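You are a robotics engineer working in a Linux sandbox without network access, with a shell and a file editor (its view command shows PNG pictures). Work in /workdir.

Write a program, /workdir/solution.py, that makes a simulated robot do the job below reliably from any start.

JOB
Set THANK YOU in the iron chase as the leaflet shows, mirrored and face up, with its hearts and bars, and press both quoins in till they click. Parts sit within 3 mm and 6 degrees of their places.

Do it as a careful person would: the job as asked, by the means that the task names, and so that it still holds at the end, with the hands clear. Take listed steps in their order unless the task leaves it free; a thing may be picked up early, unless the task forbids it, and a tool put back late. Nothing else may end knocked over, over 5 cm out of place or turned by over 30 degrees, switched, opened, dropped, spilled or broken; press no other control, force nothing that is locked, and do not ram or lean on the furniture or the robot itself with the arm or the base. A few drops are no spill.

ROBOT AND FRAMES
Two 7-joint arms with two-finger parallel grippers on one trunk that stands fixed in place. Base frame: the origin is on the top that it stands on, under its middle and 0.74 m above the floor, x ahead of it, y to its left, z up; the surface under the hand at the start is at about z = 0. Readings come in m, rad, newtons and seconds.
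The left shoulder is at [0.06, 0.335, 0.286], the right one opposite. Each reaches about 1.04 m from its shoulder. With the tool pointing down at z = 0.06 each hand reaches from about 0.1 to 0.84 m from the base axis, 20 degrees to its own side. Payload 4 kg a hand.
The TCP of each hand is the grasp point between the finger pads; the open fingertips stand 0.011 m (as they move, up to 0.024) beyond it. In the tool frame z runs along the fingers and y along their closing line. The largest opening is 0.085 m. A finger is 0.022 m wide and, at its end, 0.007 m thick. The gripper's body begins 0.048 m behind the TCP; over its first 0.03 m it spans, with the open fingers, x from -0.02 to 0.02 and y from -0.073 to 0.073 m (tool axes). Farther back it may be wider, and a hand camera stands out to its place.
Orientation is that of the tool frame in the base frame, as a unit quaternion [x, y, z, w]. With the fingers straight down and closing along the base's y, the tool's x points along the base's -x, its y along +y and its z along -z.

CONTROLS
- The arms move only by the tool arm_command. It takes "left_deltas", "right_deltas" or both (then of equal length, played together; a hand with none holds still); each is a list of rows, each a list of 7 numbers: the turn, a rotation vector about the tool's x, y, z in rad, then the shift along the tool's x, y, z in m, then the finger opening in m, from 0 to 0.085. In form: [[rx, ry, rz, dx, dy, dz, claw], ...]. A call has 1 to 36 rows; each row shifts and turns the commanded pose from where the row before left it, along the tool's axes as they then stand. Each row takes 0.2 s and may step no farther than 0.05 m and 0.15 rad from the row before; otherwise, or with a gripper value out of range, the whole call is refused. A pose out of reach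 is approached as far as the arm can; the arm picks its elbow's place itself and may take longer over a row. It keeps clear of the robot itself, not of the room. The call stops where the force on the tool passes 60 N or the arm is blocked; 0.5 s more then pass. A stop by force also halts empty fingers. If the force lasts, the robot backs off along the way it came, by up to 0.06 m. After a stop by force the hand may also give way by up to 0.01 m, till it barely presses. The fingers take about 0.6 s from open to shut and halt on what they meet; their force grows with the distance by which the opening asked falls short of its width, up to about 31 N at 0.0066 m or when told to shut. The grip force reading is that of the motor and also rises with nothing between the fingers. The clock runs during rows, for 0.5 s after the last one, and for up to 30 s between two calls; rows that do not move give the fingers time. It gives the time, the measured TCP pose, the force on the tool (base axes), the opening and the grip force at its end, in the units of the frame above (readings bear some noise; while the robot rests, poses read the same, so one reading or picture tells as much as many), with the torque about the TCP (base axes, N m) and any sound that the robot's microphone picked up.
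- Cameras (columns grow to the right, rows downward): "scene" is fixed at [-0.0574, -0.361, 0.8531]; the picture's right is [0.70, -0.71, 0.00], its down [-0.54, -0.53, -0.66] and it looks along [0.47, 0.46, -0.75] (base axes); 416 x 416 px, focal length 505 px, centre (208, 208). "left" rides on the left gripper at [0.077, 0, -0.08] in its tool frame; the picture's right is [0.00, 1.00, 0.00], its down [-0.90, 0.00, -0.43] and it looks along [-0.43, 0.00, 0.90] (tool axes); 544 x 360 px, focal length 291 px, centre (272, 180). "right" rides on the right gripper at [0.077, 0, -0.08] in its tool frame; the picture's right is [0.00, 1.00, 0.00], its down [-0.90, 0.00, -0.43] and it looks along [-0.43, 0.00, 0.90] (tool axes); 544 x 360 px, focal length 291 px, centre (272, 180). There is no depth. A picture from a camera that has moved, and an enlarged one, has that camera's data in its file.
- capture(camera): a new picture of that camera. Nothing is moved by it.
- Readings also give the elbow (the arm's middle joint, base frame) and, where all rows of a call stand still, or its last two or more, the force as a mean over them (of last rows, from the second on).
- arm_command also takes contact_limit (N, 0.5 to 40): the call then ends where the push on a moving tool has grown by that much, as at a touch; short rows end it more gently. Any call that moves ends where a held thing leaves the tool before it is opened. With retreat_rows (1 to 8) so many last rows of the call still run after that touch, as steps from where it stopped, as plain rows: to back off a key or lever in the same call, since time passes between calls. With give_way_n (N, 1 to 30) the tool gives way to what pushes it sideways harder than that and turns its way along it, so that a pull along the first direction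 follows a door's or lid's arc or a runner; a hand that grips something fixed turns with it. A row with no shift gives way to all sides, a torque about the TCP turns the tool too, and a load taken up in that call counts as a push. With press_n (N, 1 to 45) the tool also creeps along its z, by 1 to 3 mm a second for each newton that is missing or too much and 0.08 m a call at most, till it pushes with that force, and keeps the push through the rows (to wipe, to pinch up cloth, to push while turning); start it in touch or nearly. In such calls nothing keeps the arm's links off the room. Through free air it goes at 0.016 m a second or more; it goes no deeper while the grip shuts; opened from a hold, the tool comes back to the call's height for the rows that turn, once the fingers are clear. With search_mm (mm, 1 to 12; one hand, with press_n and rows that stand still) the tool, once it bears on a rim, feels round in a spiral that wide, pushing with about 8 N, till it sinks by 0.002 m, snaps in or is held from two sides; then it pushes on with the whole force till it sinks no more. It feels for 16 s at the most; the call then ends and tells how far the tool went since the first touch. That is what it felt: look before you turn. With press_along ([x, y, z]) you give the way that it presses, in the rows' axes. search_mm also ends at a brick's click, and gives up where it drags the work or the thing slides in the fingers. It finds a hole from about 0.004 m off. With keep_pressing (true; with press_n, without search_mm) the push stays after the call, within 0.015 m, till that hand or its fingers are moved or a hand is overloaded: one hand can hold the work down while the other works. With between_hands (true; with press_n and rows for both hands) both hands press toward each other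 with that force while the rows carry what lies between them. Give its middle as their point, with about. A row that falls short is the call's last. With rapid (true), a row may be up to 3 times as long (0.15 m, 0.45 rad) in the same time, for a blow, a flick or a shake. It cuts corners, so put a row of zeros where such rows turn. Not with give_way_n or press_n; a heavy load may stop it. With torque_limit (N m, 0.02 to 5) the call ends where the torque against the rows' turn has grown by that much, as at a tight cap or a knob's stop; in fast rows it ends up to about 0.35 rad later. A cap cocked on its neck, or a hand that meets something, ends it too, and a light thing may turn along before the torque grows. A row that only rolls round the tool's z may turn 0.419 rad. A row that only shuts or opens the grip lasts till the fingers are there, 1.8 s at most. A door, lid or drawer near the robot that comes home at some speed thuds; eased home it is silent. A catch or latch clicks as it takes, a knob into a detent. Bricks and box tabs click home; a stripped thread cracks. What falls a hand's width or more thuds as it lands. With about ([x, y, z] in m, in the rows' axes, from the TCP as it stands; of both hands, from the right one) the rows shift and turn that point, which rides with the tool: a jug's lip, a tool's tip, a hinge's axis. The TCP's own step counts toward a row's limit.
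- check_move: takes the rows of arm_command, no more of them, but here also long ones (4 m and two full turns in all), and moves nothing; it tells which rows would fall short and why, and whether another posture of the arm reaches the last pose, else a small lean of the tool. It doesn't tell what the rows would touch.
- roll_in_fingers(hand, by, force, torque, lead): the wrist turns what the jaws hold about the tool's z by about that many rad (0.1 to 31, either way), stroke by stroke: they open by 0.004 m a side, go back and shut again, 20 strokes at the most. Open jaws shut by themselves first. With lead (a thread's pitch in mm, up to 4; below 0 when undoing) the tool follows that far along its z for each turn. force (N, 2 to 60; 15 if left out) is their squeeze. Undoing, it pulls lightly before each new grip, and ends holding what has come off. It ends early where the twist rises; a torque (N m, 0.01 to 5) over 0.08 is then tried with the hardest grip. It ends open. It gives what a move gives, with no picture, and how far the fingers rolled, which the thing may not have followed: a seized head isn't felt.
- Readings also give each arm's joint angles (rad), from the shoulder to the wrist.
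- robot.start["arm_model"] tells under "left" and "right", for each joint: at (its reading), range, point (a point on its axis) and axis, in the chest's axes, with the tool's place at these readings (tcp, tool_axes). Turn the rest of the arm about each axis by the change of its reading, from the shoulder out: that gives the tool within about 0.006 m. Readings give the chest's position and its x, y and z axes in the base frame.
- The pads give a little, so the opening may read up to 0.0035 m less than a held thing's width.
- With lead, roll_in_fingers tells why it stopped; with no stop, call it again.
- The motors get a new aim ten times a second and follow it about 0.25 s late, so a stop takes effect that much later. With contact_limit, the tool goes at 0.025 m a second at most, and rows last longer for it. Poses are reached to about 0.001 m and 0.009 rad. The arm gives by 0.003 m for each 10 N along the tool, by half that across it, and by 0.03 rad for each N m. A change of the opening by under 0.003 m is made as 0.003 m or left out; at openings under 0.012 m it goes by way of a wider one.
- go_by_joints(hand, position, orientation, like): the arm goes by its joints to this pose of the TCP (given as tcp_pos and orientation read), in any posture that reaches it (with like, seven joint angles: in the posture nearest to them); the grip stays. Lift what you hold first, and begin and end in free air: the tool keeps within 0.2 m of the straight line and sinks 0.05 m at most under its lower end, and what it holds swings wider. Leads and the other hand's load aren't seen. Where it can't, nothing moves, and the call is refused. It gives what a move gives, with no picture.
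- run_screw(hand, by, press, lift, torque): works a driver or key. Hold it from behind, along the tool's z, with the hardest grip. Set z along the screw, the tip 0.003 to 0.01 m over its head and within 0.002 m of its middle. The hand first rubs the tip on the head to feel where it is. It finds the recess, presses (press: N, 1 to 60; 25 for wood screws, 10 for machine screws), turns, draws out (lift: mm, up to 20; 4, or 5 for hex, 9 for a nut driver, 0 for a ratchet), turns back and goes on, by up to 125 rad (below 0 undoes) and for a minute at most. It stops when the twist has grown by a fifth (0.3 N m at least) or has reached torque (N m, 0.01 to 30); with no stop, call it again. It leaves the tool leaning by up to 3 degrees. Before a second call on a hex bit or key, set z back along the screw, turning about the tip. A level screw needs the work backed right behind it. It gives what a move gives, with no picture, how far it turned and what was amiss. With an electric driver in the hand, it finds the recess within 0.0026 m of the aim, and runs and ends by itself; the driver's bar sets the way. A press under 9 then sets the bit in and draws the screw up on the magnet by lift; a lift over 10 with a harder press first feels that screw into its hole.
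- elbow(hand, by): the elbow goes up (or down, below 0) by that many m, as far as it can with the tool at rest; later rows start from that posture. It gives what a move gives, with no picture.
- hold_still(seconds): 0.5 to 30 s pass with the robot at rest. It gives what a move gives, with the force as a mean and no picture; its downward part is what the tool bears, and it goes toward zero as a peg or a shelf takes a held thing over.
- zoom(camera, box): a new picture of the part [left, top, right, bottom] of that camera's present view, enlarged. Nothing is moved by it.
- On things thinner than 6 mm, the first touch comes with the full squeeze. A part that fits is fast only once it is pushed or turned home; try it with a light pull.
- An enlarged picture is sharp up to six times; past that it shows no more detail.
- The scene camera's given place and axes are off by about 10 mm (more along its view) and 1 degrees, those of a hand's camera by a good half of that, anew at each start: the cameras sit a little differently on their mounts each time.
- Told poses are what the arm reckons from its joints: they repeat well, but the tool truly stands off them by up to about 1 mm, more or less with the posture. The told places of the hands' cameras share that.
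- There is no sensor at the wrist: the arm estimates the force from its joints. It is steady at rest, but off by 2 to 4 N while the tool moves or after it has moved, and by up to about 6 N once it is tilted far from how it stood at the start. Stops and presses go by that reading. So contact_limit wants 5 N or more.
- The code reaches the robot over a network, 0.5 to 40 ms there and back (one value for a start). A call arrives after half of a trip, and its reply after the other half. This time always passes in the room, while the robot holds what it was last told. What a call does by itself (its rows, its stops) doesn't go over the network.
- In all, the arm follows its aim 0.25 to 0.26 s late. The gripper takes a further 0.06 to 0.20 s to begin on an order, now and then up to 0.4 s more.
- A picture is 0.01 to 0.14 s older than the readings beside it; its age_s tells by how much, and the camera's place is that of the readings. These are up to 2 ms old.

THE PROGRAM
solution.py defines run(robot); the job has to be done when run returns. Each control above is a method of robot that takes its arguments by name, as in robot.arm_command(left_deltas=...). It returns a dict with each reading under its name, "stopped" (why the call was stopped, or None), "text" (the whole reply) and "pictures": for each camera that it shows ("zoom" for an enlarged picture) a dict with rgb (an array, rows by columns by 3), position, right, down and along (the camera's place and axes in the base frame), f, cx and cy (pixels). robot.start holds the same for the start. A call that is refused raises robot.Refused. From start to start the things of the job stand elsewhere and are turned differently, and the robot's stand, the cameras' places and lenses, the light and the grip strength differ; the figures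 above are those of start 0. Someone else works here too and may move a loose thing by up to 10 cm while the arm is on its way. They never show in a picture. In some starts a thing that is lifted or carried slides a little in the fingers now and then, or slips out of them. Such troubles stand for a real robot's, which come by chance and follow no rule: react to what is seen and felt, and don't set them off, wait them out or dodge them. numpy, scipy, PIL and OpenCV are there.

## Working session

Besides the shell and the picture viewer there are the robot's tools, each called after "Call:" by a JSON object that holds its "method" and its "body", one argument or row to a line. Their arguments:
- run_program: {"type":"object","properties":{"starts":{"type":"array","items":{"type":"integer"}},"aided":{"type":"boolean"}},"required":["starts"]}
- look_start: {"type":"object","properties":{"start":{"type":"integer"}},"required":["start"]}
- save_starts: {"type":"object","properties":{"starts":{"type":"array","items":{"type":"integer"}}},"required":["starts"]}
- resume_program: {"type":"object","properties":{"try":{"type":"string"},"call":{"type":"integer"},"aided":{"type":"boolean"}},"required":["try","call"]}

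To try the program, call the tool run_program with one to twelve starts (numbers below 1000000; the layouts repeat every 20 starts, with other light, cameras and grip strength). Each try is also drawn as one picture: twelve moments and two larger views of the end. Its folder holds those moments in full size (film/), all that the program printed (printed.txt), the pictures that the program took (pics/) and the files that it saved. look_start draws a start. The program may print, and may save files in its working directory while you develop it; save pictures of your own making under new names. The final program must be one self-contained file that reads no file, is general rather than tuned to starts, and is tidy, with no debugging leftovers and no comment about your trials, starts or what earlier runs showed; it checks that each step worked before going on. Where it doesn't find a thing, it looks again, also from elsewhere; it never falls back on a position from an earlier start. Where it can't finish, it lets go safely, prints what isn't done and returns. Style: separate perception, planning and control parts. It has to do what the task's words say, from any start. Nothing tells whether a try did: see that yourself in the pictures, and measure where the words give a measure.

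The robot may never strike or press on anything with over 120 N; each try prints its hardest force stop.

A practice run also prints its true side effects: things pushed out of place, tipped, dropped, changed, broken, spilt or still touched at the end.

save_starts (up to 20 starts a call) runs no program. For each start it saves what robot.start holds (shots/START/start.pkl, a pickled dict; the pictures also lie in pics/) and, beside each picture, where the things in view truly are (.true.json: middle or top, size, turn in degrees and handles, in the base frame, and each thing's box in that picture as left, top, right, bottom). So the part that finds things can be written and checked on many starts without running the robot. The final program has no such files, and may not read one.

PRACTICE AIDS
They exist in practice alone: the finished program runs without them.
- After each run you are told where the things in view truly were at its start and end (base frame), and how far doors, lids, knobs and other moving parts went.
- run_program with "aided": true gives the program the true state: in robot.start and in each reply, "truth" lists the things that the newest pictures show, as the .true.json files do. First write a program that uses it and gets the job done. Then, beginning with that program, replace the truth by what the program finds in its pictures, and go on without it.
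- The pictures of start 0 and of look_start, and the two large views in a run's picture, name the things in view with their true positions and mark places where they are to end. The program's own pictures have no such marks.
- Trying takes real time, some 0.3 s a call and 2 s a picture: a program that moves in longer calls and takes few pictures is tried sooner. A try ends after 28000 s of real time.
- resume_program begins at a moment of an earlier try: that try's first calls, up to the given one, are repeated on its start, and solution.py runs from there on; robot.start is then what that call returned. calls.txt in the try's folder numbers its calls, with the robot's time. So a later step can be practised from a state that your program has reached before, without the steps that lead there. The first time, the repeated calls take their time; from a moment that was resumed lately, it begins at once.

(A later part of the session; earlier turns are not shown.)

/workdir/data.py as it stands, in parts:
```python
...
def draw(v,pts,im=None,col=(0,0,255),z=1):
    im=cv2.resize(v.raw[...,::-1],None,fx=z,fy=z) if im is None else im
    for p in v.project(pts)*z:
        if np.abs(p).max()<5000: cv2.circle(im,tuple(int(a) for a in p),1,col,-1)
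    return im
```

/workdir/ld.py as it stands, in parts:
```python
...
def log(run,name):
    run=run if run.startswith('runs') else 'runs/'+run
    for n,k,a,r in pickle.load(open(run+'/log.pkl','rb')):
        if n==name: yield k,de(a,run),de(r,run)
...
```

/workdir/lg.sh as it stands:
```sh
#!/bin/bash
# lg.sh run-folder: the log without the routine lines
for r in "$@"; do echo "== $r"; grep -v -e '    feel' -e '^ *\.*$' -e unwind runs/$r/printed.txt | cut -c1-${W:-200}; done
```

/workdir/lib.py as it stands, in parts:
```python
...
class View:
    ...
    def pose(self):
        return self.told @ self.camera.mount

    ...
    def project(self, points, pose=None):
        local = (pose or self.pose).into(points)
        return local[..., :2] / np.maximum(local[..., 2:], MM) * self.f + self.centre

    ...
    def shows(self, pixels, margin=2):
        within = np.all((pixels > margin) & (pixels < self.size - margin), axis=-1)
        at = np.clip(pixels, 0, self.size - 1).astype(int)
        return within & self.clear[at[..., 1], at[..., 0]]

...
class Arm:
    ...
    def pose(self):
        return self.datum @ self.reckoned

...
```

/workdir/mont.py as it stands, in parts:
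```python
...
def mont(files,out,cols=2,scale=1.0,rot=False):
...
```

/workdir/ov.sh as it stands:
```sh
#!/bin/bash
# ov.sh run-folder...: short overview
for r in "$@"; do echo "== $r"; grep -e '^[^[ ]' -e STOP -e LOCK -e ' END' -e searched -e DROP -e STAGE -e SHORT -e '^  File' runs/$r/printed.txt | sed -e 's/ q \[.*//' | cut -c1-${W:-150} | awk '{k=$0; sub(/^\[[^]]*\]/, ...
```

Call:
{"method": "run_program", "body": {
  "starts": [27,28,29,30,31,32,33,34,35,36,37,38],
  "aided": true
}}

```text
start 27: the program ran to its end; ended at 932 s after 652 calls; force stops 0; side effects: none; picture: runs/031_start27/film.png
truly, at the start (base frame, m): letter k block middle [0.15, 0.269, 0.012], turned -90.0 degrees; letter n block middle [0.44, 0.283, 0.017], turned 178.0 degrees; letter a block middle [0.143, 0.112, 0.012], turned 179.0 degrees; letter h block middle [0.252, -0.004, 0.012], turned -37.0 degrees; letter t block middle [0.362, 0.384, 0.012], turned -179.0 degrees; heart block middle [0.403, 0.404, 0.012], turned -3.0 degrees; letter u block middle [0.306, -0.011, 0.012], turned 98.0 degrees; letter o block middle [0.185, -0.006, 0.012], turned -30.0 degrees; letter y block middle [0.588, 0.37, 0.012], turned 162.0 degrees; heart block middle [0.588, 0.203, 0.012], turned 3.0 degrees; long bar middle [0.502, -0.158, 0.008], turned 73.0 degrees; long bar middle [0.13, -0.231, 0.008], turned -128.0 degrees; side bar middle [0.293, -0.116, 0.008], turned -104.0 degrees; short steel quoin middle [0.52, -0.519, 0.01], turned -50.0 degrees; long brass quoin middle [0.221, -0.242, 0.01], turned -156.0 degrees; type forme leaflet middle [0.649, -0.106, 0.133], turned -89.0 degrees
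truly, at the end (base frame, m): letter k block middle [0.435, -0.02, 0.02], turned -90.0 degrees; letter n block middle [0.435, -0.041, 0.02], turned 90.0 degrees; letter a block middle [0.435, -0.062, 0.02], turned -90.0 degrees; letter h block middle [0.435, -0.083, 0.02], turned -90.0 degrees; letter t block middle [0.435, -0.103, 0.02], turned -90.0 degrees; heart block middle [0.398, -0.102, 0.02], turned -90.0 degrees; letter u block middle [0.398, -0.039, 0.02], turned -90.0 degrees; letter o block middle [0.398, -0.06, 0.02], turned 90.0 degrees; letter y block middle [0.398, -0.082, 0.02], turned -90.0 degrees; heart block middle [0.398, -0.02, 0.02], turned -90.0 degrees; long bar middle [0.416, -0.061, 0.016], turned -90.0 degrees; long bar middle [0.379, -0.061, 0.016], turned 90.0 degrees; side bar middle [0.41, -0.118, 0.016], turned 0.0 degrees; short steel quoin middle [0.41, -0.137, 0.018], turned 90.0 degrees; long brass quoin middle [0.36, -0.062, 0.018], turned 90.0 degrees; axle nut middle [0.388, 0.491, 0.012], turned -90.0 degrees
                                                                                                                                                                                                                                                                                                                                                                                                                                                                                                                                                                                                                                                                                                                                                                                                                                                                                                                                                                                                                                                                                                                                                                                                                                                                                                                                                                               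                                                                                                                                                                                                                                                                                                                                                                                                                                                                                                                                                                                                                                                                                                                                                                                                                                                                                                                                                                                                                                                                                                                                                                                                                   .

start 28: the program ran to its end; ended at 823 s after 623 calls; force stops 0; side effects: none; picture: runs/031_start28/film.png
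truly, at the start (base frame, m): letter k block middle [0.44, 0.119, 0.017], turned 85.0 degrees; letter n block middle [0.234, -0.131, 0.012], turned 51.0 degrees; letter a block middle [0.246, 0.118, 0.012], turned -2.0 degrees; letter h block middle [0.391, 0.044, 0.012], turned -92.0 degrees; letter t block middle [0.527, 0.327, 0.012], turned -155.0 degrees; heart block middle [0.438, 0.24, 0.017], turned -102.0 degrees; letter u block middle [0.252, -0.072, 0.012], turned -133.0 degrees; letter o block middle [0.498, 0.004, 0.012], turned -18.0 degrees; letter y block middle [0.489, -0.06, 0.012], turned -176.0 degrees; heart block middle [0.187, 0.179, 0.012], turned -62.0 degrees; long bar middle [0.45, -0.333, 0.013], turned -98.0 degrees; long bar middle [0.307, -0.056, 0.008], turned -96.0 degrees; side bar middle [0.321, -0.204, 0.008], turned -180.0 degrees; short steel quoin middle [0.398, -0.365, 0.015], turned -172.0 degrees; long brass quoin middle [0.385, -0.293, 0.015], turned 92.0 degrees; letter e block middle [0.456, 0.19, 0.017], turned -86.0 degrees
truly, at the end (base frame, m): letter k block middle [0.435, -0.02, 0.02], turned -90.0 degrees; letter n block middle [0.435, -0.041, 0.02], turned 90.0 degrees; letter a block middle [0.435, -0.062, 0.02], turned -90.0 degrees; letter h block middle [0.435, -0.083, 0.02], turned -90.0 degrees; letter t block middle [0.435, -0.103, 0.02], turned -90.0 degrees; heart block middle [0.398, -0.02, 0.02], turned -90.0 degrees; letter u block middle [0.398, -0.039, 0.02], turned -90.0 degrees; letter o block middle [0.398, -0.061, 0.02], turned -90.0 degrees; letter y block middle [0.398, -0.083, 0.02], turned -90.0 degrees; heart block middle [0.398, -0.103, 0.02], turned -90.0 degrees; long bar middle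 [0.379, -0.061, 0.016], turned -90.0 degrees; long bar middle [0.416, -0.061, 0.016], turned -90.0 degrees; side bar middle [0.41, -0.118, 0.016], turned -180.0 degrees; short steel quoin middle [0.41, -0.137, 0.018], turned -90.0 degrees; long brass quoin middle [0.36, -0.062, 0.018], turned -90.0 degrees; axle nut middle [0.388, 0.491, 0.012], turned -90.0 degrees
                                                                                                                                                                                                                                                                                                                                                                                                                                                                                                                                                                                                                                                                                                                                                                                                                                                                                                                                                                                                                                                                                                                                                                                                                                                                                                                                                                                                                                                                                                                                                                                                                                                                                                                                                                                                                                                                                                                                                                                                                                                                                                              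                                                                                                                                                                                                                                                                                                                                                                                                                                                                                    .

start 29: the program ran to its end; ended at 957 s after 676 calls; force stops 0; side effects: none; picture: runs/031_start29/film.png
truly, at the start (base frame, m): letter k block middle [0.358, 0.072, 0.012], turned 103.0 degrees; letter n block middle [-0.008, 0.121, 0.012], turned 171.0 degrees; letter a block middle [0.192, 0.185, 0.017], turned -121.0 degrees; letter h block middle [0.123, -0.083, 0.012], turned -176.0 degrees; letter t block middle [0.397, 0.353, 0.012], turned 122.0 degrees; heart block middle [0.136, 0.049, 0.012], turned 63.0 degrees; letter u block middle [0.518, 0.229, 0.012], turned -72.0 degrees; letter o block middle [0.357, -0.04, 0.012], turned -135.0 degrees; heart block middle [0.294, 0.386, 0.012], turned -96.0 degrees; long bar middle [0.018, -0.162, 0.008], turned 127.0 degrees; long bar middle [0.207, -0.185, 0.013], turned -2.0 degrees; side bar middle [0.378, -0.326, 0.008], turned -83.0 degrees; short steel quoin middle [0.139, -0.018, 0.01], turned 103.0 degrees; long brass quoin middle [0.395, -0.499, 0.01], turned -168.0 degrees; type forme leaflet middle [0.489, -0.03, 0.133], turned -90.0 degrees; letter e block middle [0.306, 0.24, 0.017], turned -86.0 degrees
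truly, at the end (base frame, m): letter k block middle [0.285, 0.029, 0.02], turned -90.0 degrees; letter n block middle [0.285, 0.009, 0.02], turned 90.0 degrees; letter a block middle [0.285, -0.012, 0.02], turned -90.0 degrees; letter h block middle [0.285, -0.034, 0.02], turned -90.0 degrees; letter t block middle [0.285, -0.053, 0.02], turned -90.0 degrees; heart block middle [0.248, 0.03, 0.02], turned -90.0 degrees; letter u block middle [0.248, 0.011, 0.02], turned -90.0 degrees; letter o block middle [0.248, -0.011, 0.02], turned -90.0 degrees; letter y block middle [0.248, -0.033, 0.02], turned -90.0 degrees; heart block middle [0.248, -0.053, 0.02], turned -90.0 degrees; long bar middle [0.229, -0.011, 0.016], turned -90.0 degrees; long bar middle [0.266, -0.011, 0.016], turned -90.0 degrees; side bar middle [0.26, -0.068, 0.016], turned 0.0 degrees; short steel quoin middle [0.26, -0.087, 0.018], turned 90.0 degrees; long brass quoin middle [0.21, -0.012, 0.018], turned -90.0 degrees; cross screw middle [0.298, 0.541, 0.014], turned -90.0 degrees
                                                                                                                                                                                                                                                                                                                                                                                                                                                                                                                                                                                                                                                                                                                                                                                                                                                                                                                                                                                                                                                                                                                                                                                                                                                                                                                                                                           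                                                                                                                                                                                                                                                                                                                                                                                                                                                                                                                                                                                                                                                                                                                                                                                                                                                                                                                                                                                                                                                                                                                                                                                                                       .

start 30: the program ran to its end; ended at 858 s after 630 calls; force stops 0; side effects: none; picture: runs/031_start30/film.png
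truly, at the start (base frame, m): letter k block middle [0.54, 0.232, 0.012], turned -33.0 degrees; letter n block middle [0.2, 0.179, 0.012], turned -12.0 degrees; letter a block middle [0.262, 0.084, 0.017], turned 8.0 degrees; letter h block middle [0.282, 0.166, 0.017], turned -147.0 degrees; letter t block middle [0.238, -0.059, 0.012], turned 146.0 degrees; heart block middle [0.202, -0.105, 0.012], turned -76.0 degrees; letter u block middle [0.134, -0.157, 0.012], turned 87.0 degrees; letter o block middle [0.33, 0.255, 0.017], turned -116.0 degrees; letter y block middle [0.456, -0.012, 0.012], turned 135.0 degrees; heart block middle [0.395, 0.342, 0.012], turned 154.0 degrees; long bar middle [0.527, -0.433, 0.008], turned -109.0 degrees; long bar middle [0.382, -0.391, 0.013], turned 148.0 degrees; side bar middle [0.437, -0.25, 0.008], turned 171.0 degrees; short steel quoin middle [0.072, -0.215, 0.01], turned 156.0 degrees; long brass quoin middle [0.261, -0.307, 0.015], turned -25.0 degrees; type forme leaflet middle [0.592, -0.151, 0.133], turned -89.0 degrees
truly, at the end (base frame, m): letter k block middle [0.385, -0.071, 0.02], turned -90.0 degrees; letter n block middle [0.385, -0.091, 0.02], turned -90.0 degrees; letter a block middle [0.385, -0.112, 0.02], turned -90.0 degrees; letter h block middle [0.385, -0.134, 0.02], turned -90.0 degrees; letter t block middle [0.385, -0.153, 0.02], turned -90.0 degrees; heart block middle [0.348, -0.07, 0.02], turned -90.0 degrees; letter u block middle [0.348, -0.089, 0.02], turned -90.0 degrees; letter o block middle [0.348, -0.111, 0.02], turned -90.0 degrees; letter y block middle [0.348, -0.133, 0.02], turned -90.0 degrees; heart block middle [0.348, -0.153, 0.02], turned -90.0 degrees; long bar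 middle [0.329, -0.111, 0.016], turned -90.0 degrees; long bar middle [0.366, -0.111, 0.016], turned 90.0 degrees; side bar middle [0.36, -0.168, 0.016], turned -180.0 degrees; short steel quoin middle [0.36, -0.187, 0.018], turned 90.0 degrees; long brass quoin middle [0.31, -0.112, 0.018], turned -90.0 degrees; axle nut middle [0.338, 0.441, 0.012], turned -90.0 degrees
                                                                                                                                                                                                                                                                                                                                                                                                                                                                                                                                                                                                                                                                                                                                                                                                                                                                                                                                                                                                                                                                                                                                                                                                                                                                                                                                                                                                                                                                                                                                                                                                                                                                                                                                                                                                                                                                                                                                                                                                                                                                                                         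                                                                                                                                                                                                                                                                                                                                                                                                                                                                                         .

start 31: the program ran to its end; ended at 601 s after 413 calls; force stops 0; side effects: none; picture: runs/031_start31/film.png
truly, at the start (base frame, m): letter k block middle [0.447, 0.094, 0.017], turned 29.0 degrees; letter n block middle [0.204, 0.079, 0.012], turned -109.0 degrees; letter a block middle [0.131, -0.018, 0.012], turned -5.0 degrees; letter t block middle [0.503, 0.32, 0.012], turned -27.0 degrees; heart block middle [0.088, 0.073, 0.012], turned 23.0 degrees; letter u block middle [0.233, -0.074, 0.012], turned 43.0 degrees; letter o block middle [0.335, 0.099, 0.017], turned -171.0 degrees; letter y block middle [0.313, 0.037, 0.017], turned -120.0 degrees; heart block middle [0.269, 0.144, 0.017], turned -20.0 degrees; long bar middle [0.159, -0.237, 0.008], turned 149.0 degrees; long bar middle [0.247, -0.341, 0.013], turned -83.0 degrees; side bar middle [0.514, -0.412, 0.008], turned -69.0 degrees; short steel quoin middle [0.136, -0.456, 0.01], turned -17.0 degrees; long brass quoin middle [0.221, -0.16, 0.01], turned 155.0 degrees; letter e block middle [0.423, 0.131, 0.017], turned -84.0 degrees; letter r block middle [0.354, 0.155, 0.017], turned -92.0 degrees
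truly, at the end (base frame, m): letter k block middle [0.385, -0.07, 0.02], turned -90.0 degrees; letter n block middle [0.385, -0.091, 0.02], turned -90.0 degrees; letter a block middle [0.078, 0.019, 0.012], turned -7.0 degrees; letter h block middle [0.203, 0.33, 0.012], turned -108.0 degrees; letter t block middle [0.503, 0.32, 0.012], turned -27.0 degrees; heart block middle [0.088, 0.073, 0.012], turned 23.0 degrees; letter u block middle [0.233, -0.074, 0.012], turned 43.0 degrees; letter o block middle [0.335, 0.099, 0.017], turned -171.0 degrees; letter y block middle [0.313, 0.037, 0.017], turned -120.0 degrees; heart block middle [0.269, 0.144, 0.017], turned -20.0 degrees; long bar middle [0.159, -0.237, 0.008], turned 149.0 degrees; long bar middle [0.247, -0.341, 0.013], turned -83.0 degrees; side bar middle [0.514, -0.412, 0.008], turned -69.0 degrees; short steel quoin middle [0.136, -0.456, 0.01], turned -17.0 degrees; long brass quoin middle [0.221, -0.16, 0.01], turned 155.0 degrees; letter s block middle [0.284, 0.206, 0.017], turned -92.0 degrees
                                                                                                                                                                                                                                                                                                                                                                                                                                                                                                                                                                                                                                                                                                                                                                                                                                                                                                                                                                                                                                                                                                                                                                                                                                                                                                                                                                 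                                                                                                                                                                                                                                                                                                                                                                                                                                                                                                                                                                                                                                                                                                                                                                                                                                                                                                                                                                                                                                                                                                                                                                                                                                 .

start 32: the program ran to its end; ended at 897 s after 642 calls; force stops 0; side effects: none; picture: runs/031_start32/film.png
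truly, at the start (base frame, m): letter k block middle [0.432, 0.453, 0.012], turned 139.0 degrees; letter n block middle [0.25, 0.045, 0.012], turned -107.0 degrees; letter a block middle [0.204, 0.033, 0.012], turned -97.0 degrees; letter h block middle [0.302, 0.201, 0.017], turned -50.0 degrees; letter t block middle [0.107, 0.099, 0.012], turned -129.0 degrees; heart block middle [0.467, 0.375, 0.012], turned 121.0 degrees; letter u block middle [0.439, -0.137, 0.012], turned 34.0 degrees; letter o block middle [0.559, 0.204, 0.012], turned -2.0 degrees; letter y block middle [0.403, 0.092, 0.012], turned 73.0 degrees; heart block middle [0.365, 0.344, 0.017], turned 144.0 degrees; long bar middle [0.333, -0.494, 0.008], turned -129.0 degrees; long bar middle [0.165, -0.181, 0.008], turned -106.0 degrees; side bar middle [0.328, -0.295, 0.013], turned -78.0 degrees; short steel quoin middle [0.341, -0.386, 0.015], turned -45.0 degrees; long brass quoin middle [0.201, -0.054, 0.01], turned -9.0 degrees; type forme leaflet middle [0.574, -0.066, 0.133], turned -90.0 degrees
truly, at the end (base frame, m): letter k block middle [0.385, 0.03, 0.02], turned -90.0 degrees; letter n block middle [0.385, 0.009, 0.02], turned -90.0 degrees; letter a block middle [0.385, -0.012, 0.02], turned -90.0 degrees; letter h block middle [0.385, -0.033, 0.02], turned -90.0 degrees; letter t block middle [0.385, -0.053, 0.02], turned -90.0 degrees; heart block middle [0.348, -0.052, 0.02], turned -90.0 degrees; letter u block middle [0.348, 0.011, 0.02], turned -90.0 degrees; letter o block middle [0.348, -0.011, 0.02], turned -90.0 degrees; letter y block middle [0.348, -0.032, 0.02], turned -90.0 degrees; heart block middle [0.348, 0.03, 0.02], turned -90.0 degrees; long bar middle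 [0.329, -0.011, 0.016], turned -90.0 degrees; long bar middle [0.366, -0.011, 0.016], turned 90.0 degrees; side bar middle [0.36, -0.068, 0.016], turned -180.0 degrees; short steel quoin middle [0.36, -0.087, 0.018], turned -90.0 degrees; long brass quoin middle [0.31, -0.012, 0.018], turned 90.0 degrees; cross screw middle [0.398, 0.541, 0.014], turned -90.0 degrees
                                                                                                                                                                                                                                                                                                                                                                                                                                                                                                                                                                                                                                                                                                                                                                                                                                                                                                                                                                                                                                                                                                                                                                                                                                                                                                                                                                                                                                                                                                                                                                                                                                                                                                                                                                                                                                                                                                                                                                                                                                                                                                             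                                                                                                                                                                                                                                                                                                                                                                                                                                                                                     .

start 33: the program ran to its end; ended at 950 s after 662 calls; force stops 0; side effects: none; picture: runs/031_start33/film.png
truly, at the start (base frame, m): letter k block middle [0.286, 0.27, 0.012], turned -128.0 degrees; letter a block middle [0.514, -0.166, 0.012], turned -12.0 degrees; letter t block middle [0.667, 0.127, 0.012], turned 177.0 degrees; heart block middle [0.188, 0.0, 0.012], turned 159.0 degrees; letter u block middle [0.581, 0.256, 0.012], turned -90.0 degrees; letter o block middle [0.419, 0.044, 0.017], turned 57.0 degrees; letter y block middle [0.235, -0.199, 0.012], turned 95.0 degrees; heart block middle [0.514, 0.286, 0.012], turned -58.0 degrees; long bar middle [0.41, -0.61, 0.008], turned -168.0 degrees; long bar middle [0.45, -0.493, 0.013], turned -20.0 degrees; side bar middle [0.142, -0.218, 0.008], turned -89.0 degrees; short steel quoin middle [0.257, -0.584, 0.01], turned 6.0 degrees; long brass quoin middle [0.385, -0.372, 0.015], turned 34.0 degrees; type forme leaflet middle [0.651, -0.19, 0.133], turned -90.0 degrees; letter e block middle [0.468, 0.089, 0.017], turned -82.0 degrees; wood type tray middle [0.401, 0.084, 0.005], turned -86.0 degrees
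truly, at the end (base frame, m): letter k block middle [0.435, -0.12, 0.02], turned -90.0 degrees; letter n block middle [0.435, -0.141, 0.02], turned 90.0 degrees; letter a block middle [0.435, -0.162, 0.02], turned -90.0 degrees; letter h block middle [0.435, -0.183, 0.02], turned -90.0 degrees; letter t block middle [0.435, -0.203, 0.02], turned -90.0 degrees; heart block middle [0.398, -0.12, 0.02], turned -90.0 degrees; letter u block middle [0.398, -0.139, 0.02], turned -90.0 degrees; letter o block middle [0.398, -0.16, 0.02], turned 90.0 degrees; letter y block middle [0.398, -0.182, 0.02], turned -90.0 degrees; heart block middle [0.398, -0.203, 0.02], turned -90.0 degrees; long bar middle [0.379, -0.161, 0.016], turned -90.0 degrees; long bar middle [0.417, -0.161, 0.016], turned 90.0 degrees; side bar middle [0.411, -0.218, 0.016], turned 0.0 degrees; short steel quoin middle [0.41, -0.237, 0.018], turned 90.0 degrees; long brass quoin middle [0.36, -0.162, 0.018], turned -90.0 degrees; handle block middle [0.448, 0.524, 0.036], turned -90.0 degrees
                                                                                                                                                                                                                                                                                                                                                                                                                                                                                                                                                                                                                                                                                                                                                                                                                                                                                                                                                                                                                                                                                                                                                                                                                                                                                                                                                                         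                                                                                                                                                                                                                                                                                                                                                                                                                                                                                                                                                                                                                                                                                                                                                                                                                                                                                                                                                                                                                                                                                                                                                                                                                         .

start 34: the program ran to its end; ended at 842 s after 618 calls; force stops 0; side effects: none; picture: runs/031_start34/film.png
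truly, at the start (base frame, m): letter k block middle [0.567, 0.167, 0.012], turned 134.0 degrees; letter n block middle [0.475, 0.24, 0.017], turned -55.0 degrees; letter a block middle [0.174, 0.094, 0.012], turned -86.0 degrees; letter h block middle [0.48, 0.284, 0.017], turned -67.0 degrees; letter t block middle [0.221, 0.204, 0.012], turned -140.0 degrees; heart block middle [0.461, 0.354, 0.012], turned 63.0 degrees; letter u block middle [0.291, -0.058, 0.012], turned -37.0 degrees; letter o block middle [0.594, 0.234, 0.012], turned 175.0 degrees; letter y block middle [0.46, 0.126, 0.017], turned -102.0 degrees; heart block middle [0.504, 0.028, 0.012], turned -69.0 degrees; long bar middle [0.136, -0.23, 0.008], turned -104.0 degrees; long bar middle [0.488, -0.42, 0.013], turned 117.0 degrees; side bar middle [0.235, -0.099, 0.008], turned 117.0 degrees; short steel quoin middle [0.272, -0.002, 0.01], turned -2.0 degrees; long brass quoin middle [0.356, -0.365, 0.015], turned 94.0 degrees; letter e block middle [0.456, 0.19, 0.017], turned -86.0 degrees
truly, at the end (base frame, m): letter k block middle [0.435, -0.021, 0.02], turned -90.0 degrees; letter n block middle [0.435, -0.041, 0.02], turned -90.0 degrees; letter a block middle [0.435, -0.062, 0.02], turned -90.0 degrees; letter h block middle [0.435, -0.084, 0.02], turned -90.0 degrees; letter t block middle [0.435, -0.103, 0.02], turned -90.0 degrees; heart block middle [0.398, -0.103, 0.02], turned -90.0 degrees; letter u block middle [0.398, -0.039, 0.02], turned -90.0 degrees; letter o block middle [0.398, -0.061, 0.02], turned 90.0 degrees; letter y block middle [0.398, -0.083, 0.02], turned -90.0 degrees; heart block middle [0.398, -0.02, 0.02], turned -90.0 degrees; long bar middle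 [0.416, -0.061, 0.016], turned 90.0 degrees; long bar middle [0.379, -0.061, 0.016], turned 90.0 degrees; side bar middle [0.41, -0.118, 0.016], turned -180.0 degrees; short steel quoin middle [0.41, -0.137, 0.018], turned -90.0 degrees; long brass quoin middle [0.36, -0.062, 0.018], turned -90.0 degrees; axle nut middle [0.388, 0.491, 0.012], turned -90.0 degrees
                                                                                                                                                                                                                                                                                                                                                                                                                                                                                                                                                                                                                                                                                                                                                                                                                                                                                                                                                                                                                                                                                                                                                                                                                                                                                                                                                                                                                                                                                                                                                                                                                                                                                                                                                                                                                                                                                                                                                                                                                                                                                                                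                                                                                                                                                                                                                                                                                                                                                                                                                                                                                  .

start 35: the program ran to its end; ended at 807 s after 600 calls; force stops 0; side effects: none; picture: runs/031_start35/film.png
truly, at the start (base frame, m): letter k block middle [0.33, 0.393, 0.012], turned 84.0 degrees; letter n block middle [0.282, 0.007, 0.012], turned -48.0 degrees; letter a block middle [0.495, -0.02, 0.012], turned 166.0 degrees; letter h block middle [0.402, 0.133, 0.017], turned 34.0 degrees; letter t block middle [0.238, -0.063, 0.012], turned 107.0 degrees; heart block middle [0.502, 0.046, 0.012], turned -169.0 degrees; letter u block middle [0.281, -0.135, 0.012], turned -32.0 degrees; letter o block middle [0.375, 0.276, 0.017], turned -90.0 degrees; letter y block middle [0.281, 0.101, 0.017], turned 101.0 degrees; heart block middle [0.431, 0.043, 0.012], turned 34.0 degrees; long bar middle [0.216, -0.175, 0.008], turned -80.0 degrees; long bar middle [0.43, -0.27, 0.013], turned -156.0 degrees; side bar middle [0.351, -0.402, 0.013], turned 134.0 degrees; short steel quoin middle [0.293, -0.195, 0.01], turned 144.0 degrees; long brass quoin middle [0.165, -0.38, 0.01], turned 93.0 degrees; letter e block middle [0.447, 0.203, 0.017], turned -89.0 degrees
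truly, at the end (base frame, m): letter k block middle [0.435, -0.02, 0.02], turned -90.0 degrees; letter n block middle [0.435, -0.041, 0.02], turned -90.0 degrees; letter a block middle [0.435, -0.062, 0.02], turned -90.0 degrees; letter h block middle [0.435, -0.083, 0.02], turned -90.0 degrees; letter t block middle [0.435, -0.103, 0.02], turned -90.0 degrees; heart block middle [0.398, -0.102, 0.02], turned -90.0 degrees; letter u block middle [0.398, -0.039, 0.02], turned -90.0 degrees; letter o block middle [0.398, -0.06, 0.02], turned -90.0 degrees; letter y block middle [0.398, -0.082, 0.02], turned -90.0 degrees; heart block middle [0.398, -0.02, 0.02], turned -90.0 degrees; long bar middle [0.379, -0.061, 0.016], turned -90.0 degrees; long bar middle [0.416, -0.061, 0.016], turned -90.0 degrees; side bar middle [0.41, -0.118, 0.016], turned -180.0 degrees; short steel quoin middle [0.41, -0.137, 0.018], turned -90.0 degrees; long brass quoin middle [0.36, -0.062, 0.018], turned 90.0 degrees; axle nut middle [0.388, 0.491, 0.012], turned -90.0 degrees
                                                                                                                                                                                                                                                                                                                                                                                                                                                                                                                                                                                                                                                                                                                                                                                                                                                                                                                                                                                                                                                                                                                                                                                                                                                                                                                                                                        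                                                                                                                                                                                                                                                                                                                                                                                                                                                                                                                                                                                                                                                                                                                                                                                                                                                                                                                                                                                                                                                                                                                                                                                                                          .

start 36: the program ran to its end; ended at 835 s after 612 calls; force stops 0; side effects: none; picture: runs/031_start36/film.png
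truly, at the start (base frame, m): letter k block middle [0.269, 0.371, 0.012], turned -178.0 degrees; letter n block middle [0.371, 0.289, 0.017], turned 25.0 degrees; letter a block middle [0.567, 0.194, 0.012], turned 82.0 degrees; letter h block middle [0.25, -0.044, 0.012], turned 62.0 degrees; letter t block middle [0.213, 0.199, 0.012], turned -106.0 degrees; heart block middle [0.543, 0.273, 0.012], turned -13.0 degrees; letter u block middle [0.481, 0.143, 0.017], turned -73.0 degrees; letter o block middle [0.457, 0.278, 0.017], turned 53.0 degrees; letter y block middle [0.261, 0.022, 0.012], turned 142.0 degrees; heart block middle [0.583, 0.249, 0.012], turned -17.0 degrees; long bar middle [0.333, -0.397, 0.013], turned -80.0 degrees; long bar middle [0.258, -0.168, 0.008], turned 131.0 degrees; side bar middle [0.471, -0.291, 0.013], turned -116.0 degrees; short steel quoin middle [0.421, -0.399, 0.015], turned 79.0 degrees; long brass quoin middle [0.464, -0.505, 0.01], turned -178.0 degrees; type forme leaflet middle [0.639, -0.08, 0.133], turned -90.0 degrees
truly, at the end (base frame, m): letter k block middle [0.435, -0.02, 0.02], turned -90.0 degrees; letter n block middle [0.435, -0.041, 0.02], turned -90.0 degrees; letter a block middle [0.435, -0.062, 0.02], turned -90.0 degrees; letter h block middle [0.435, -0.083, 0.02], turned -90.0 degrees; letter t block middle [0.435, -0.103, 0.02], turned -90.0 degrees; heart block middle [0.397, -0.103, 0.02], turned -90.0 degrees; letter u block middle [0.398, -0.039, 0.02], turned -90.0 degrees; letter o block middle [0.398, -0.061, 0.02], turned 90.0 degrees; letter y block middle [0.397, -0.083, 0.02], turned -90.0 degrees; heart block middle [0.398, -0.02, 0.02], turned -90.0 degrees; long bar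 middle [0.379, -0.061, 0.016], turned -90.0 degrees; long bar middle [0.416, -0.061, 0.016], turned 90.0 degrees; side bar middle [0.41, -0.118, 0.016], turned 0.0 degrees; short steel quoin middle [0.41, -0.137, 0.018], turned 90.0 degrees; long brass quoin middle [0.36, -0.062, 0.018], turned -90.0 degrees; axle nut middle [0.388, 0.491, 0.012], turned -90.0 degrees
                                                                                                                                                                                                                                                                                                                                                                                                                                                                                                                                                                                                                                                                                                                                                                                                                                                                                                                                                                                                                                                                                                                                                                                                                                                                                                                                                                                                                                                                                                                                                                                                                                                                                                                                                                                                                                                                                                                                                                                                                                                                                                            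                                                                                                                                                                                                                                                                                                                                                                                                                                                                                      .

start 37: the program ran to its end; ended at 840 s after 605 calls; force stops 0; side effects: none; picture: runs/031_start37/film.png
truly, at the start (base frame, m): letter k block middle [0.261, 0.344, 0.012], turned 98.0 degrees; letter n block middle [0.503, -0.121, 0.012], turned -114.0 degrees; letter a block middle [0.225, 0.157, 0.012], turned 92.0 degrees; letter h block middle [0.455, 0.251, 0.017], turned -164.0 degrees; letter t block middle [0.637, 0.23, 0.012], turned -18.0 degrees; heart block middle [0.272, -0.08, 0.012], turned 100.0 degrees; letter u block middle [0.176, -0.07, 0.012], turned 100.0 degrees; letter o block middle [0.513, -0.001, 0.012], turned 157.0 degrees; letter y block middle [0.117, 0.218, 0.012], turned 107.0 degrees; heart block middle [0.465, 0.364, 0.012], turned -125.0 degrees; long bar middle [0.554, -0.38, 0.008], turned -98.0 degrees; long bar middle [0.332, -0.374, 0.013], turned -73.0 degrees; side bar middle [0.41, -0.426, 0.013], turned -4.0 degrees; short steel quoin middle [0.374, -0.233, 0.01], turned 118.0 degrees; long brass quoin middle [0.2, -0.137, 0.01], turned -151.0 degrees; cross screw middle [0.448, 0.491, 0.014], turned -90.0 degrees
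truly, at the end (base frame, m): letter k block middle [0.435, -0.02, 0.02], turned -90.0 degrees; letter n block middle [0.435, -0.041, 0.02], turned -90.0 degrees; letter a block middle [0.435, -0.062, 0.02], turned -90.0 degrees; letter h block middle [0.435, -0.083, 0.02], turned -90.0 degrees; letter t block middle [0.435, -0.103, 0.02], turned -90.0 degrees; heart block middle [0.398, -0.02, 0.02], turned -90.0 degrees; letter u block middle [0.398, -0.039, 0.02], turned -90.0 degrees; letter o block middle [0.398, -0.06, 0.02], turned 90.0 degrees; letter y block middle [0.398, -0.082, 0.02], turned -90.0 degrees; heart block middle [0.398, -0.102, 0.02], turned -90.0 degrees; long bar middle [0.379, -0.061, 0.016], turned -90.0 degrees; long bar middle [0.416, -0.061, 0.016], turned 90.0 degrees; side bar middle [0.41, -0.118, 0.016], turned 0.0 degrees; short steel quoin middle [0.41, -0.137, 0.018], turned 90.0 degrees; long brass quoin middle [0.36, -0.062, 0.018], turned 90.0 degrees; bar tray middle [0.348, -0.388, 0.005], turned -83.0 degrees
                                                                                                                                                                                                                                                                                                                                                                                                                                                                                                                                                                                                                                                                                                                                                                                                                                                                                                                                                                                                                                                                                                                                                                                                                                                                                                                                                                             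                                                                                                                                                                                                                                                                                                                                                                                                                                                                                                                                                                                                                                                                                                                                                                                                                                                                                                                                                                                                                                                                                                                                                                                                                     .

start 38: the program ran to its end; ended at 855 s after 634 calls; force stops 0; side effects: none; picture: runs/031_start38/film.png
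truly, at the start (base frame, m): letter k block middle [0.524, 0.218, 0.012], turned -93.0 degrees; letter n block middle [0.238, 0.061, 0.012], turned 41.0 degrees; letter a block middle [0.31, 0.209, 0.017], turned 41.0 degrees; letter h block middle [0.284, 0.017, 0.012], turned -97.0 degrees; letter t block middle [0.182, 0.21, 0.012], turned -109.0 degrees; heart block middle [0.251, -0.1, 0.012], turned 61.0 degrees; letter u block middle [0.605, 0.21, 0.012], turned 28.0 degrees; letter o block middle [0.508, -0.073, 0.012], turned -80.0 degrees; letter y block middle [0.214, -0.044, 0.012], turned 112.0 degrees; heart block middle [0.164, 0.104, 0.012], turned 61.0 degrees; long bar middle [0.332, -0.529, 0.008], turned -25.0 degrees; long bar middle [0.456, -0.273, 0.013], turned -122.0 degrees; side bar middle [0.202, -0.205, 0.008], turned -164.0 degrees; short steel quoin middle [0.465, -0.369, 0.015], turned -49.0 degrees; long brass quoin middle [0.359, -0.343, 0.015], turned -129.0 degrees; letter e block middle [0.456, 0.19, 0.017], turned -86.0 degrees
truly, at the end (base frame, m): letter k block middle [0.435, -0.021, 0.02], turned -90.0 degrees; letter n block middle [0.435, -0.041, 0.02], turned 90.0 degrees; letter a block middle [0.435, -0.062, 0.02], turned -90.0 degrees; letter h block middle [0.435, -0.084, 0.02], turned -90.0 degrees; letter t block middle [0.435, -0.103, 0.02], turned -90.0 degrees; heart block middle [0.398, -0.02, 0.02], turned -90.0 degrees; letter u block middle [0.398, -0.039, 0.02], turned -90.0 degrees; letter o block middle [0.398, -0.061, 0.02], turned -90.0 degrees; letter y block middle [0.398, -0.083, 0.02], turned -90.0 degrees; heart block middle [0.398, -0.103, 0.02], turned -90.0 degrees; long bar middle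 [0.379, -0.061, 0.016], turned -90.0 degrees; long bar middle [0.416, -0.061, 0.016], turned -90.0 degrees; side bar middle [0.41, -0.118, 0.016], turned -180.0 degrees; short steel quoin middle [0.41, -0.137, 0.018], turned -89.0 degrees; long brass quoin middle [0.36, -0.062, 0.018], turned -90.0 degrees; bar tray middle [0.402, -0.327, 0.005], turned -95.0 degrees
                                                                                                                                                                                                                                                                                                                                                                                                                                                                                                                                                                                                                                                                                                                                                                                                                                                                                                                                                                                                                                                                                                                                                                                                                                                                                                                                                                                                                                                                                                                                                                                                                                                                                                                                                                                                                                                                                                                                                                                                                                                                                                             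                                                                                                                                                                                                                                                                                                                                                                                                                                                                                     .
```

```bash
cd /workdir && ./ov.sh $(ls runs | grep ^031 | grep -v 31$) | grep -v -e LOCK -e STAGE -e 'END' -e 'The forme'; W=170 ./lg.sh 031_start31 | sed -n 14,70p; grep -h stock runs/031*/printed.txt | cut -c1-22 | tr '\n' ' '
```

```text
== 031_start27
[161 203s] STOP stopped in row 10 (left hand): the held thing left the tool; the commanded pose is now the
fill N: stopped in row 10 (left hand): the held thing left the tool; the commanded pose is now the measured one
[166 206s] searched N N 0.91 [429. 109.  13.]
fill heart: the grip missed
[348 479s] searched heart heart 0.89 [663. 155.  13.]
== 031_start28
fill K: it is not where it was
[143 150s] searched K K 0.90 [353. 150.  13.]
== 031_start29
== 031_start30
[174 184s] searched N N 0.87 [199. 177.  13.]
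== 031_start32
fill K: it is not where it was
[133 161s] searched K K 1.02 [370. 464.  12.]
== 031_start33
fill K: it is not where it was
[132 154s] searched K K 0.95 [286. 271.  13.]
== 031_start34
== 031_start35
== 031_start36
fill A: it is not where it was
[187 225s] searched A A 0.88 [637. 181.  13.]
== 031_start37
== 031_start38
[146 161s]   plan left final c0.5 lean 0 q [ 1.1  0.4  0.   2.3 -0.   0.5  0.9]
[150 169s]     took N -0.2
[153 174s]   held 0.90 moved [ 0.1 -0.5 -0. ] 0.0 err [ 0.4 -0.1 -0.4] 0.2 tilt 0
[168 197s]     push N
[171 198s]   chase 2 N least 0.81 worst 0.1 err [ 2.1 -1.2 -0.3] 0.1 tilt 0
[172 198s]   plan left final c1.4 lean 0 q [ 0.9  0.5  0.   1.7 -0.2  0.8  0.9]
[177 206s]   locate A 0.17 [135. -17.  16.] NOTHING THERE
fill A: it is not where it was
[181 212s]   guess_fallen [('A 1.00 [80. 17. 11.]', 0, 'err [ 2.1 -2.2 -0.3] -0.5 tilt 0')]
[184 220s]   guess_fallen [('A 1.00 [80. 17. 11.]', 0, 'err [ 1.7 -1.6 -0.3] -0.5 tilt 0')]
[187 230s]   guess_fallen []
[187 230s] searched A None
[228 274s] searched A None
fill A: it was not found
[260 316s] searched A None
fill A: it was not found
[263 324s]   guess_fallen [('A 1.00 [309.  27.  11.]', 90, 'TRULY Y err [ -4.6 -11.   -6.1] 120.0 tilt 0'), ('A 1.00 [309.  28.  11.]', 0, 'TRULY Y err [-3.9 -8.5 -5.3] -
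[275 340s]   see_fallen [('A 0.41 [331.  59.  41.]', 147, 'NOTHING THERE')]
[287 363s]   see_fallen [('A 0.36 [269. 123.  16.]', 169, 'NOTHING THERE')]
[290 375s]   guess_fallen [('A 1.00 [386. -69.  11.]', 90, 'TRULY K err [ 1.   1.7 -9.1] 90.0 tilt 0')]
[302 389s]   see_fallen [('A 0.55 [385. -74.  18.]', 95, 'TRULY K err [ 1.2 -4.3 -2.3] 133.7 tilt 0')]
[305 403s]   guess_fallen []
[309 416s]   guess_fallen []
[312 423s]   guess_fallen [('A 1.00 [441. 142.  13.]', 90, 'NOTHING THERE')]
[324 445s]   see_fallen [('A 0.46 [445. 150.  24.]', 144, 'NOTHING THERE')]
[329 456s]   guess_fallen [('A 1.00 [361. 170.  11.]', 90, 'NOTHING THERE'), ('A 1.00 [426. 146.  11.]', 90, 'NOTHING THERE'), ('A 1.00 [359. 169.  11.]', 0, 'NOTHING THE
[341 478s]   see_fallen [('A 0.40 [359. 173.  20.]', 66, 'TRULY R err [ 4.8 16.7  3.6] -84.8 tilt 0')]
[353 494s]   see_fallen [('A 0.56 [340. 439.  17.]', 94, 'NOTHING THERE')]
[365 512s]   see_fallen [('A 0.47 [430. 171.  42.]', 130, 'NOTHING THERE')]
[369 526s]   guess_fallen [('A 1.00 [338. 440.  11.]', 90, 'NOTHING THERE'), ('A 1.00 [338. 440.  11.]', 0, 'NOTHING THERE'), ('A 1.00 [338. 438.  13.]', 90, 'NOTHING THE
[381 542s]   see_fallen [('A 0.47 [485. 325.  26.]', 128, 'NOTHING THERE')]
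[386 558s]   guess_fallen [('A 1.00 [269. 141.  13.]', 90, 'TRULY heart err [ 0.8 -1.8 -4.3] 180.0 tilt 0')]
[390 568s]   guess_fallen [('A 1.00 [81. 19. 11.]', 0, 'err [ 2.9  0.  -0.3] -0.5 tilt 0'), ('A 1.00 [205. 309.  11.]', 90, 'NOTHING THERE'), ('A 1.00 [206. 307.  13.]', 
[402 583s]   see_fallen [('A 0.46 [204. 306.  17.]', 86, 'NOTHING THERE')]
[405 594s]   guess_fallen [('A 1.00 [195. 311.  13.]', 90, 'TRULY H err [ -7.1 -18.5   0.7] -107.0 tilt 0'), ('A 1.00 [195. 311.  13.]', 90, 'TRULY H err [ -7.7 -18.    0
[406 594s] CHECK (row 6: the arm would meet the robot's body; short by 0.012 m and 0.03
[407 594s] CHECK (row 4: the arm would meet the robot's body; short by 0.067 m and 0.20
[408 594s] CHECK (row 6: the arm would meet the robot's body; short by 0.031 m and 0.07
[409 594s] CHECK (row 5: the arm would meet the robot's body; short by 0.007 m and 0.01
[409 594s] searched A None
fill A: it was not found
fill A: no clear way
fill A: no clear way
fill A: no clear way
fill A: no clear way
fill A: no clear way
fill A: no clear way
fill A: no clear way
fill A: no clear way
fill A: no clear way
fill A: no clear way
fill A: no clear way
fill A: no clear way
[410 594s] CHECK (row 5: the arm would meet the robot's body; short by 0.017 m and 0.01
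[411 594s] CHECK (row 6: the arm would meet the robot's body; short by 0.037 m and 0.07
[412 594s] CHECK (row 5: the arm would meet the robot's body; short by 0.018 m and 0.03
[413 594s] CHECK (row 6: the arm would meet the robot's body; short by 0.029 m and 0.01
[113 128s] stock 18 A  [131 136s] stock 18 A  [106 108s] stock 18 A  [109 106s] stock 17 A  [107 105s] stock 17 A  [109 132s] stock 18 A  [119 130s] stock 18 A  [113 120s] stock 18 A  [114 118s] stock 18 A  [110 120s] stock 18 A  [115 126s] stock 18 A  [114 117s] stock 18 A  
```

```bash
cd /workdir && cat s27.py sc.py
```

```text
from sc import *
import sys
def noway(run):
    for k,a,r in log(run,'noway'):
        part,si,chase,leaflet,parts,filled,bumps,views,poses,ai,w=a
        sc=Scene(SH);sc.chase,sc.leaflet,sc.parts,sc.bumps,sc.views=chase,leaflet,parts,bumps,views
        sc.filled={FORME[i]:p for i,p in filled};sc.parts=[p for p in parts if p.pose.apart(part.pose)>1e-6]+[part]
        yield k,sc,part,None if si is None else FORME[si],{l:(p,0.6*(i!=ai)) for i,(l,p) in enumerate(zip(LIMBS,poses))}
if __name__=='__main__':
  for k,sc,part,slot,H in islice(noway(sys.argv[1]),3):
    print(k,part.kind.name,part.pose.p*1e3,part.pose.R[2],part.foot,len(list(islice(free_spots(sc,part),8))),[(p.kind.name,(p.pose.p*1e3).round().tolist()) for p in sc.parts if p.pose.apart(part.pose)<0.08])
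    for across,way,rolling in turnings(part):
        grips = list((rolling_grips if rolling else plain_grips)(part, across))
        print('  ',across,rolling,len(grips),len(list(plan_picks(H,sc,part,grips))))
    for plan in islice(plan_transfers(H,sc,part,slot),6):
        limb,tool=plan.pick.limb,plan.pick.tool
        held = part.at(tool.inverse() @ part.pose)
        lifted, over = (part.at(pose).resting_at(CARRY_HEIGHT).pose @ held.pose.inverse() for pose in (part.pose, plan.target))
        loaded = Solid.of([*hand_boxes(round(plan.pick.width, 3)), held.box])
        print(limb.side,round(plan.cost,1),bool(plan_route(limb,H[limb][0],tool.shifted(UP*HOVER),Solid.of(hand_boxes(OPEN)),sc.obstacles(),SWIFT)),bool(plan_route(limb,lifted,over,loaded,sc.obstacles(part),SWIFT)))
from ld import *
import json
SH=[np.array([0.06,0.335,0.286]),np.array([0.06,-0.335,0.286])]
LIMBS=[Limb('left',SH[0]),Limb('right',SH[1])]
HANDS={l:(l.rest_pose,0.0) for l in LIMBS}
def scene_of(run):
    sc=Scene(SH)
    k,a,r=next(log(run,'calibrate'));sc.chase=r
    t=next(t for v in a[1] for t in v.truth if 'leaflet' in t['name'])
    sc.leaflet=Pose(np.array(t['centre']),spin(np.radians(t['yaw']))@turn([LEAFLET_SLOPE,0,0]))
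    last=0
    for k,a,r in log(run,'guess_parts'):
        if len(sc.views)<12: sc.views.append(a[0]);last=k
    for k,a,part in log(run,'examine'):
        if k>last+8: break
        rivals=[o for o in sc.parts if overlap(part,o)]
        if part.sure>max([SURE]+[o.sure for o in rivals]): sc.parts=[o for o in sc.parts if o not in rivals]+[part]
    return sc
```

```bash
cd /workdir && cat > s38.py <<'EOF'
from ld import *
ims=[]
run='031_start31'
for k,a,r in log(run,'guess_parts'):
    if k<177 : continue
    v=a[0];px=v.project(np.array([.078,.019,.012]))
    if not v.shows(px): continue
    print(k,v.pose.p.round(3),[(p.kind.name,(p.pose.p*1e3).round().tolist()) for p in r if p.kind.face])
    im=v.raw[...,::-1].copy()
    for b in a[1][1:3]: im=draw(v,b.corners,im,(0,255,0),1)
    ims.append(im)
for k,a,r in log(run,'examine'):
    if k>177 and r.pose.p[0]<0.1: print('ex',k,r.kind.name,r.sure,r.pose.p)
mont(ims[:6],'v/m.png',3)
EOF
OMP_NUM_THREADS=1 python s38.py; tail -12 runs/031_start31/printed.txt | cut -c1-300; sed -n 400,416p runs/031_start31/calls.txt
```

```text
181 [ 0.14 -0.02  0.24] [('U', [234.0, -74.0, 13.0]), ('T', [94.0, 63.0, 13.0]), ('T', [209.0, -152.0, 13.0])]
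184 [0.17 0.03 0.24] [('U', [233.0, -74.0, 13.0]), ('heart', [91.0, 71.0, 13.0])]
187 [ 0.09 -0.02  0.24] [('heart', [89.0, 68.0, 13.0])]
221 [0.22 0.07 0.29] [('Y', [317.0, 36.0, 13.0]), ('heart', [93.0, 71.0, 13.0]), ('U', [236.0, -74.0, 13.0]), ('heart', [272.0, 142.0, 13.0]), ('R', [357.0, 155.0, 13.0]), ('Y', [331.0, 96.0, 13.0])]
225 [0.07 0.12 0.29] [('heart', [90.0, 72.0, 13.0])]
228 [ 0.07 -0.06  0.29] [('U', [233.0, -75.0, 13.0]), ('T', [208.0, -153.0, 13.0])]
389 [0.22 0.07 0.29] [('Y', [316.0, 36.0, 13.0]), ('heart', [92.0, 72.0, 13.0]), ('U', [235.0, -74.0, 13.0]), ('O', [338.0, 98.0, 13.0]), ('heart', [272.0, 142.0, 13.0]), ('S', [287.0, 206.0, 13.0])]
405 [0.03 0.14 0.28] [('heart', [89.0, 72.0, 13.0])]
fill A: no clear way
fill A: no clear way
[410 594s] CHECK (row 5: the arm would meet the robot's body; short by 0.017 m and 0.01
[411 594s] CHECK (row 6: the arm would meet the robot's body; short by 0.037 m and 0.07
[412 594s] CHECK (row 5: the arm would meet the robot's body; short by 0.018 m and 0.03
[413 594s] CHECK (row 6: the arm would meet the robot's body; short by 0.029 m and 0.01
inspect : no view of the chase
rest : no clear way
rest : no clear way
Not done: the A is not in the chase; the H is not in the chase; the T is not in the chase; the long bar is not in the chase; the heart is not in the chase; the U is not in the chase; the O is not in the chase; the Y is not in the chase; the heart is not in the chase; the long bar is not in the chase
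[413 594s] END cpu 213
                                                                                                                                                                                                                                                                                                            
400 582.0 s check_move
401 582.9 s arm_command
402 582.9 s zoom
403 589.8 s check_move
404 594.1 s arm_command
405 594.1 s capture
406 598.0 s check_move
407 598.2 s check_move
408 598.3 s check_move
409 598.3 s check_move
410 600.5 s check_move
411 600.5 s check_move
412 600.6 s check_move
413 600.6 s check_move
```

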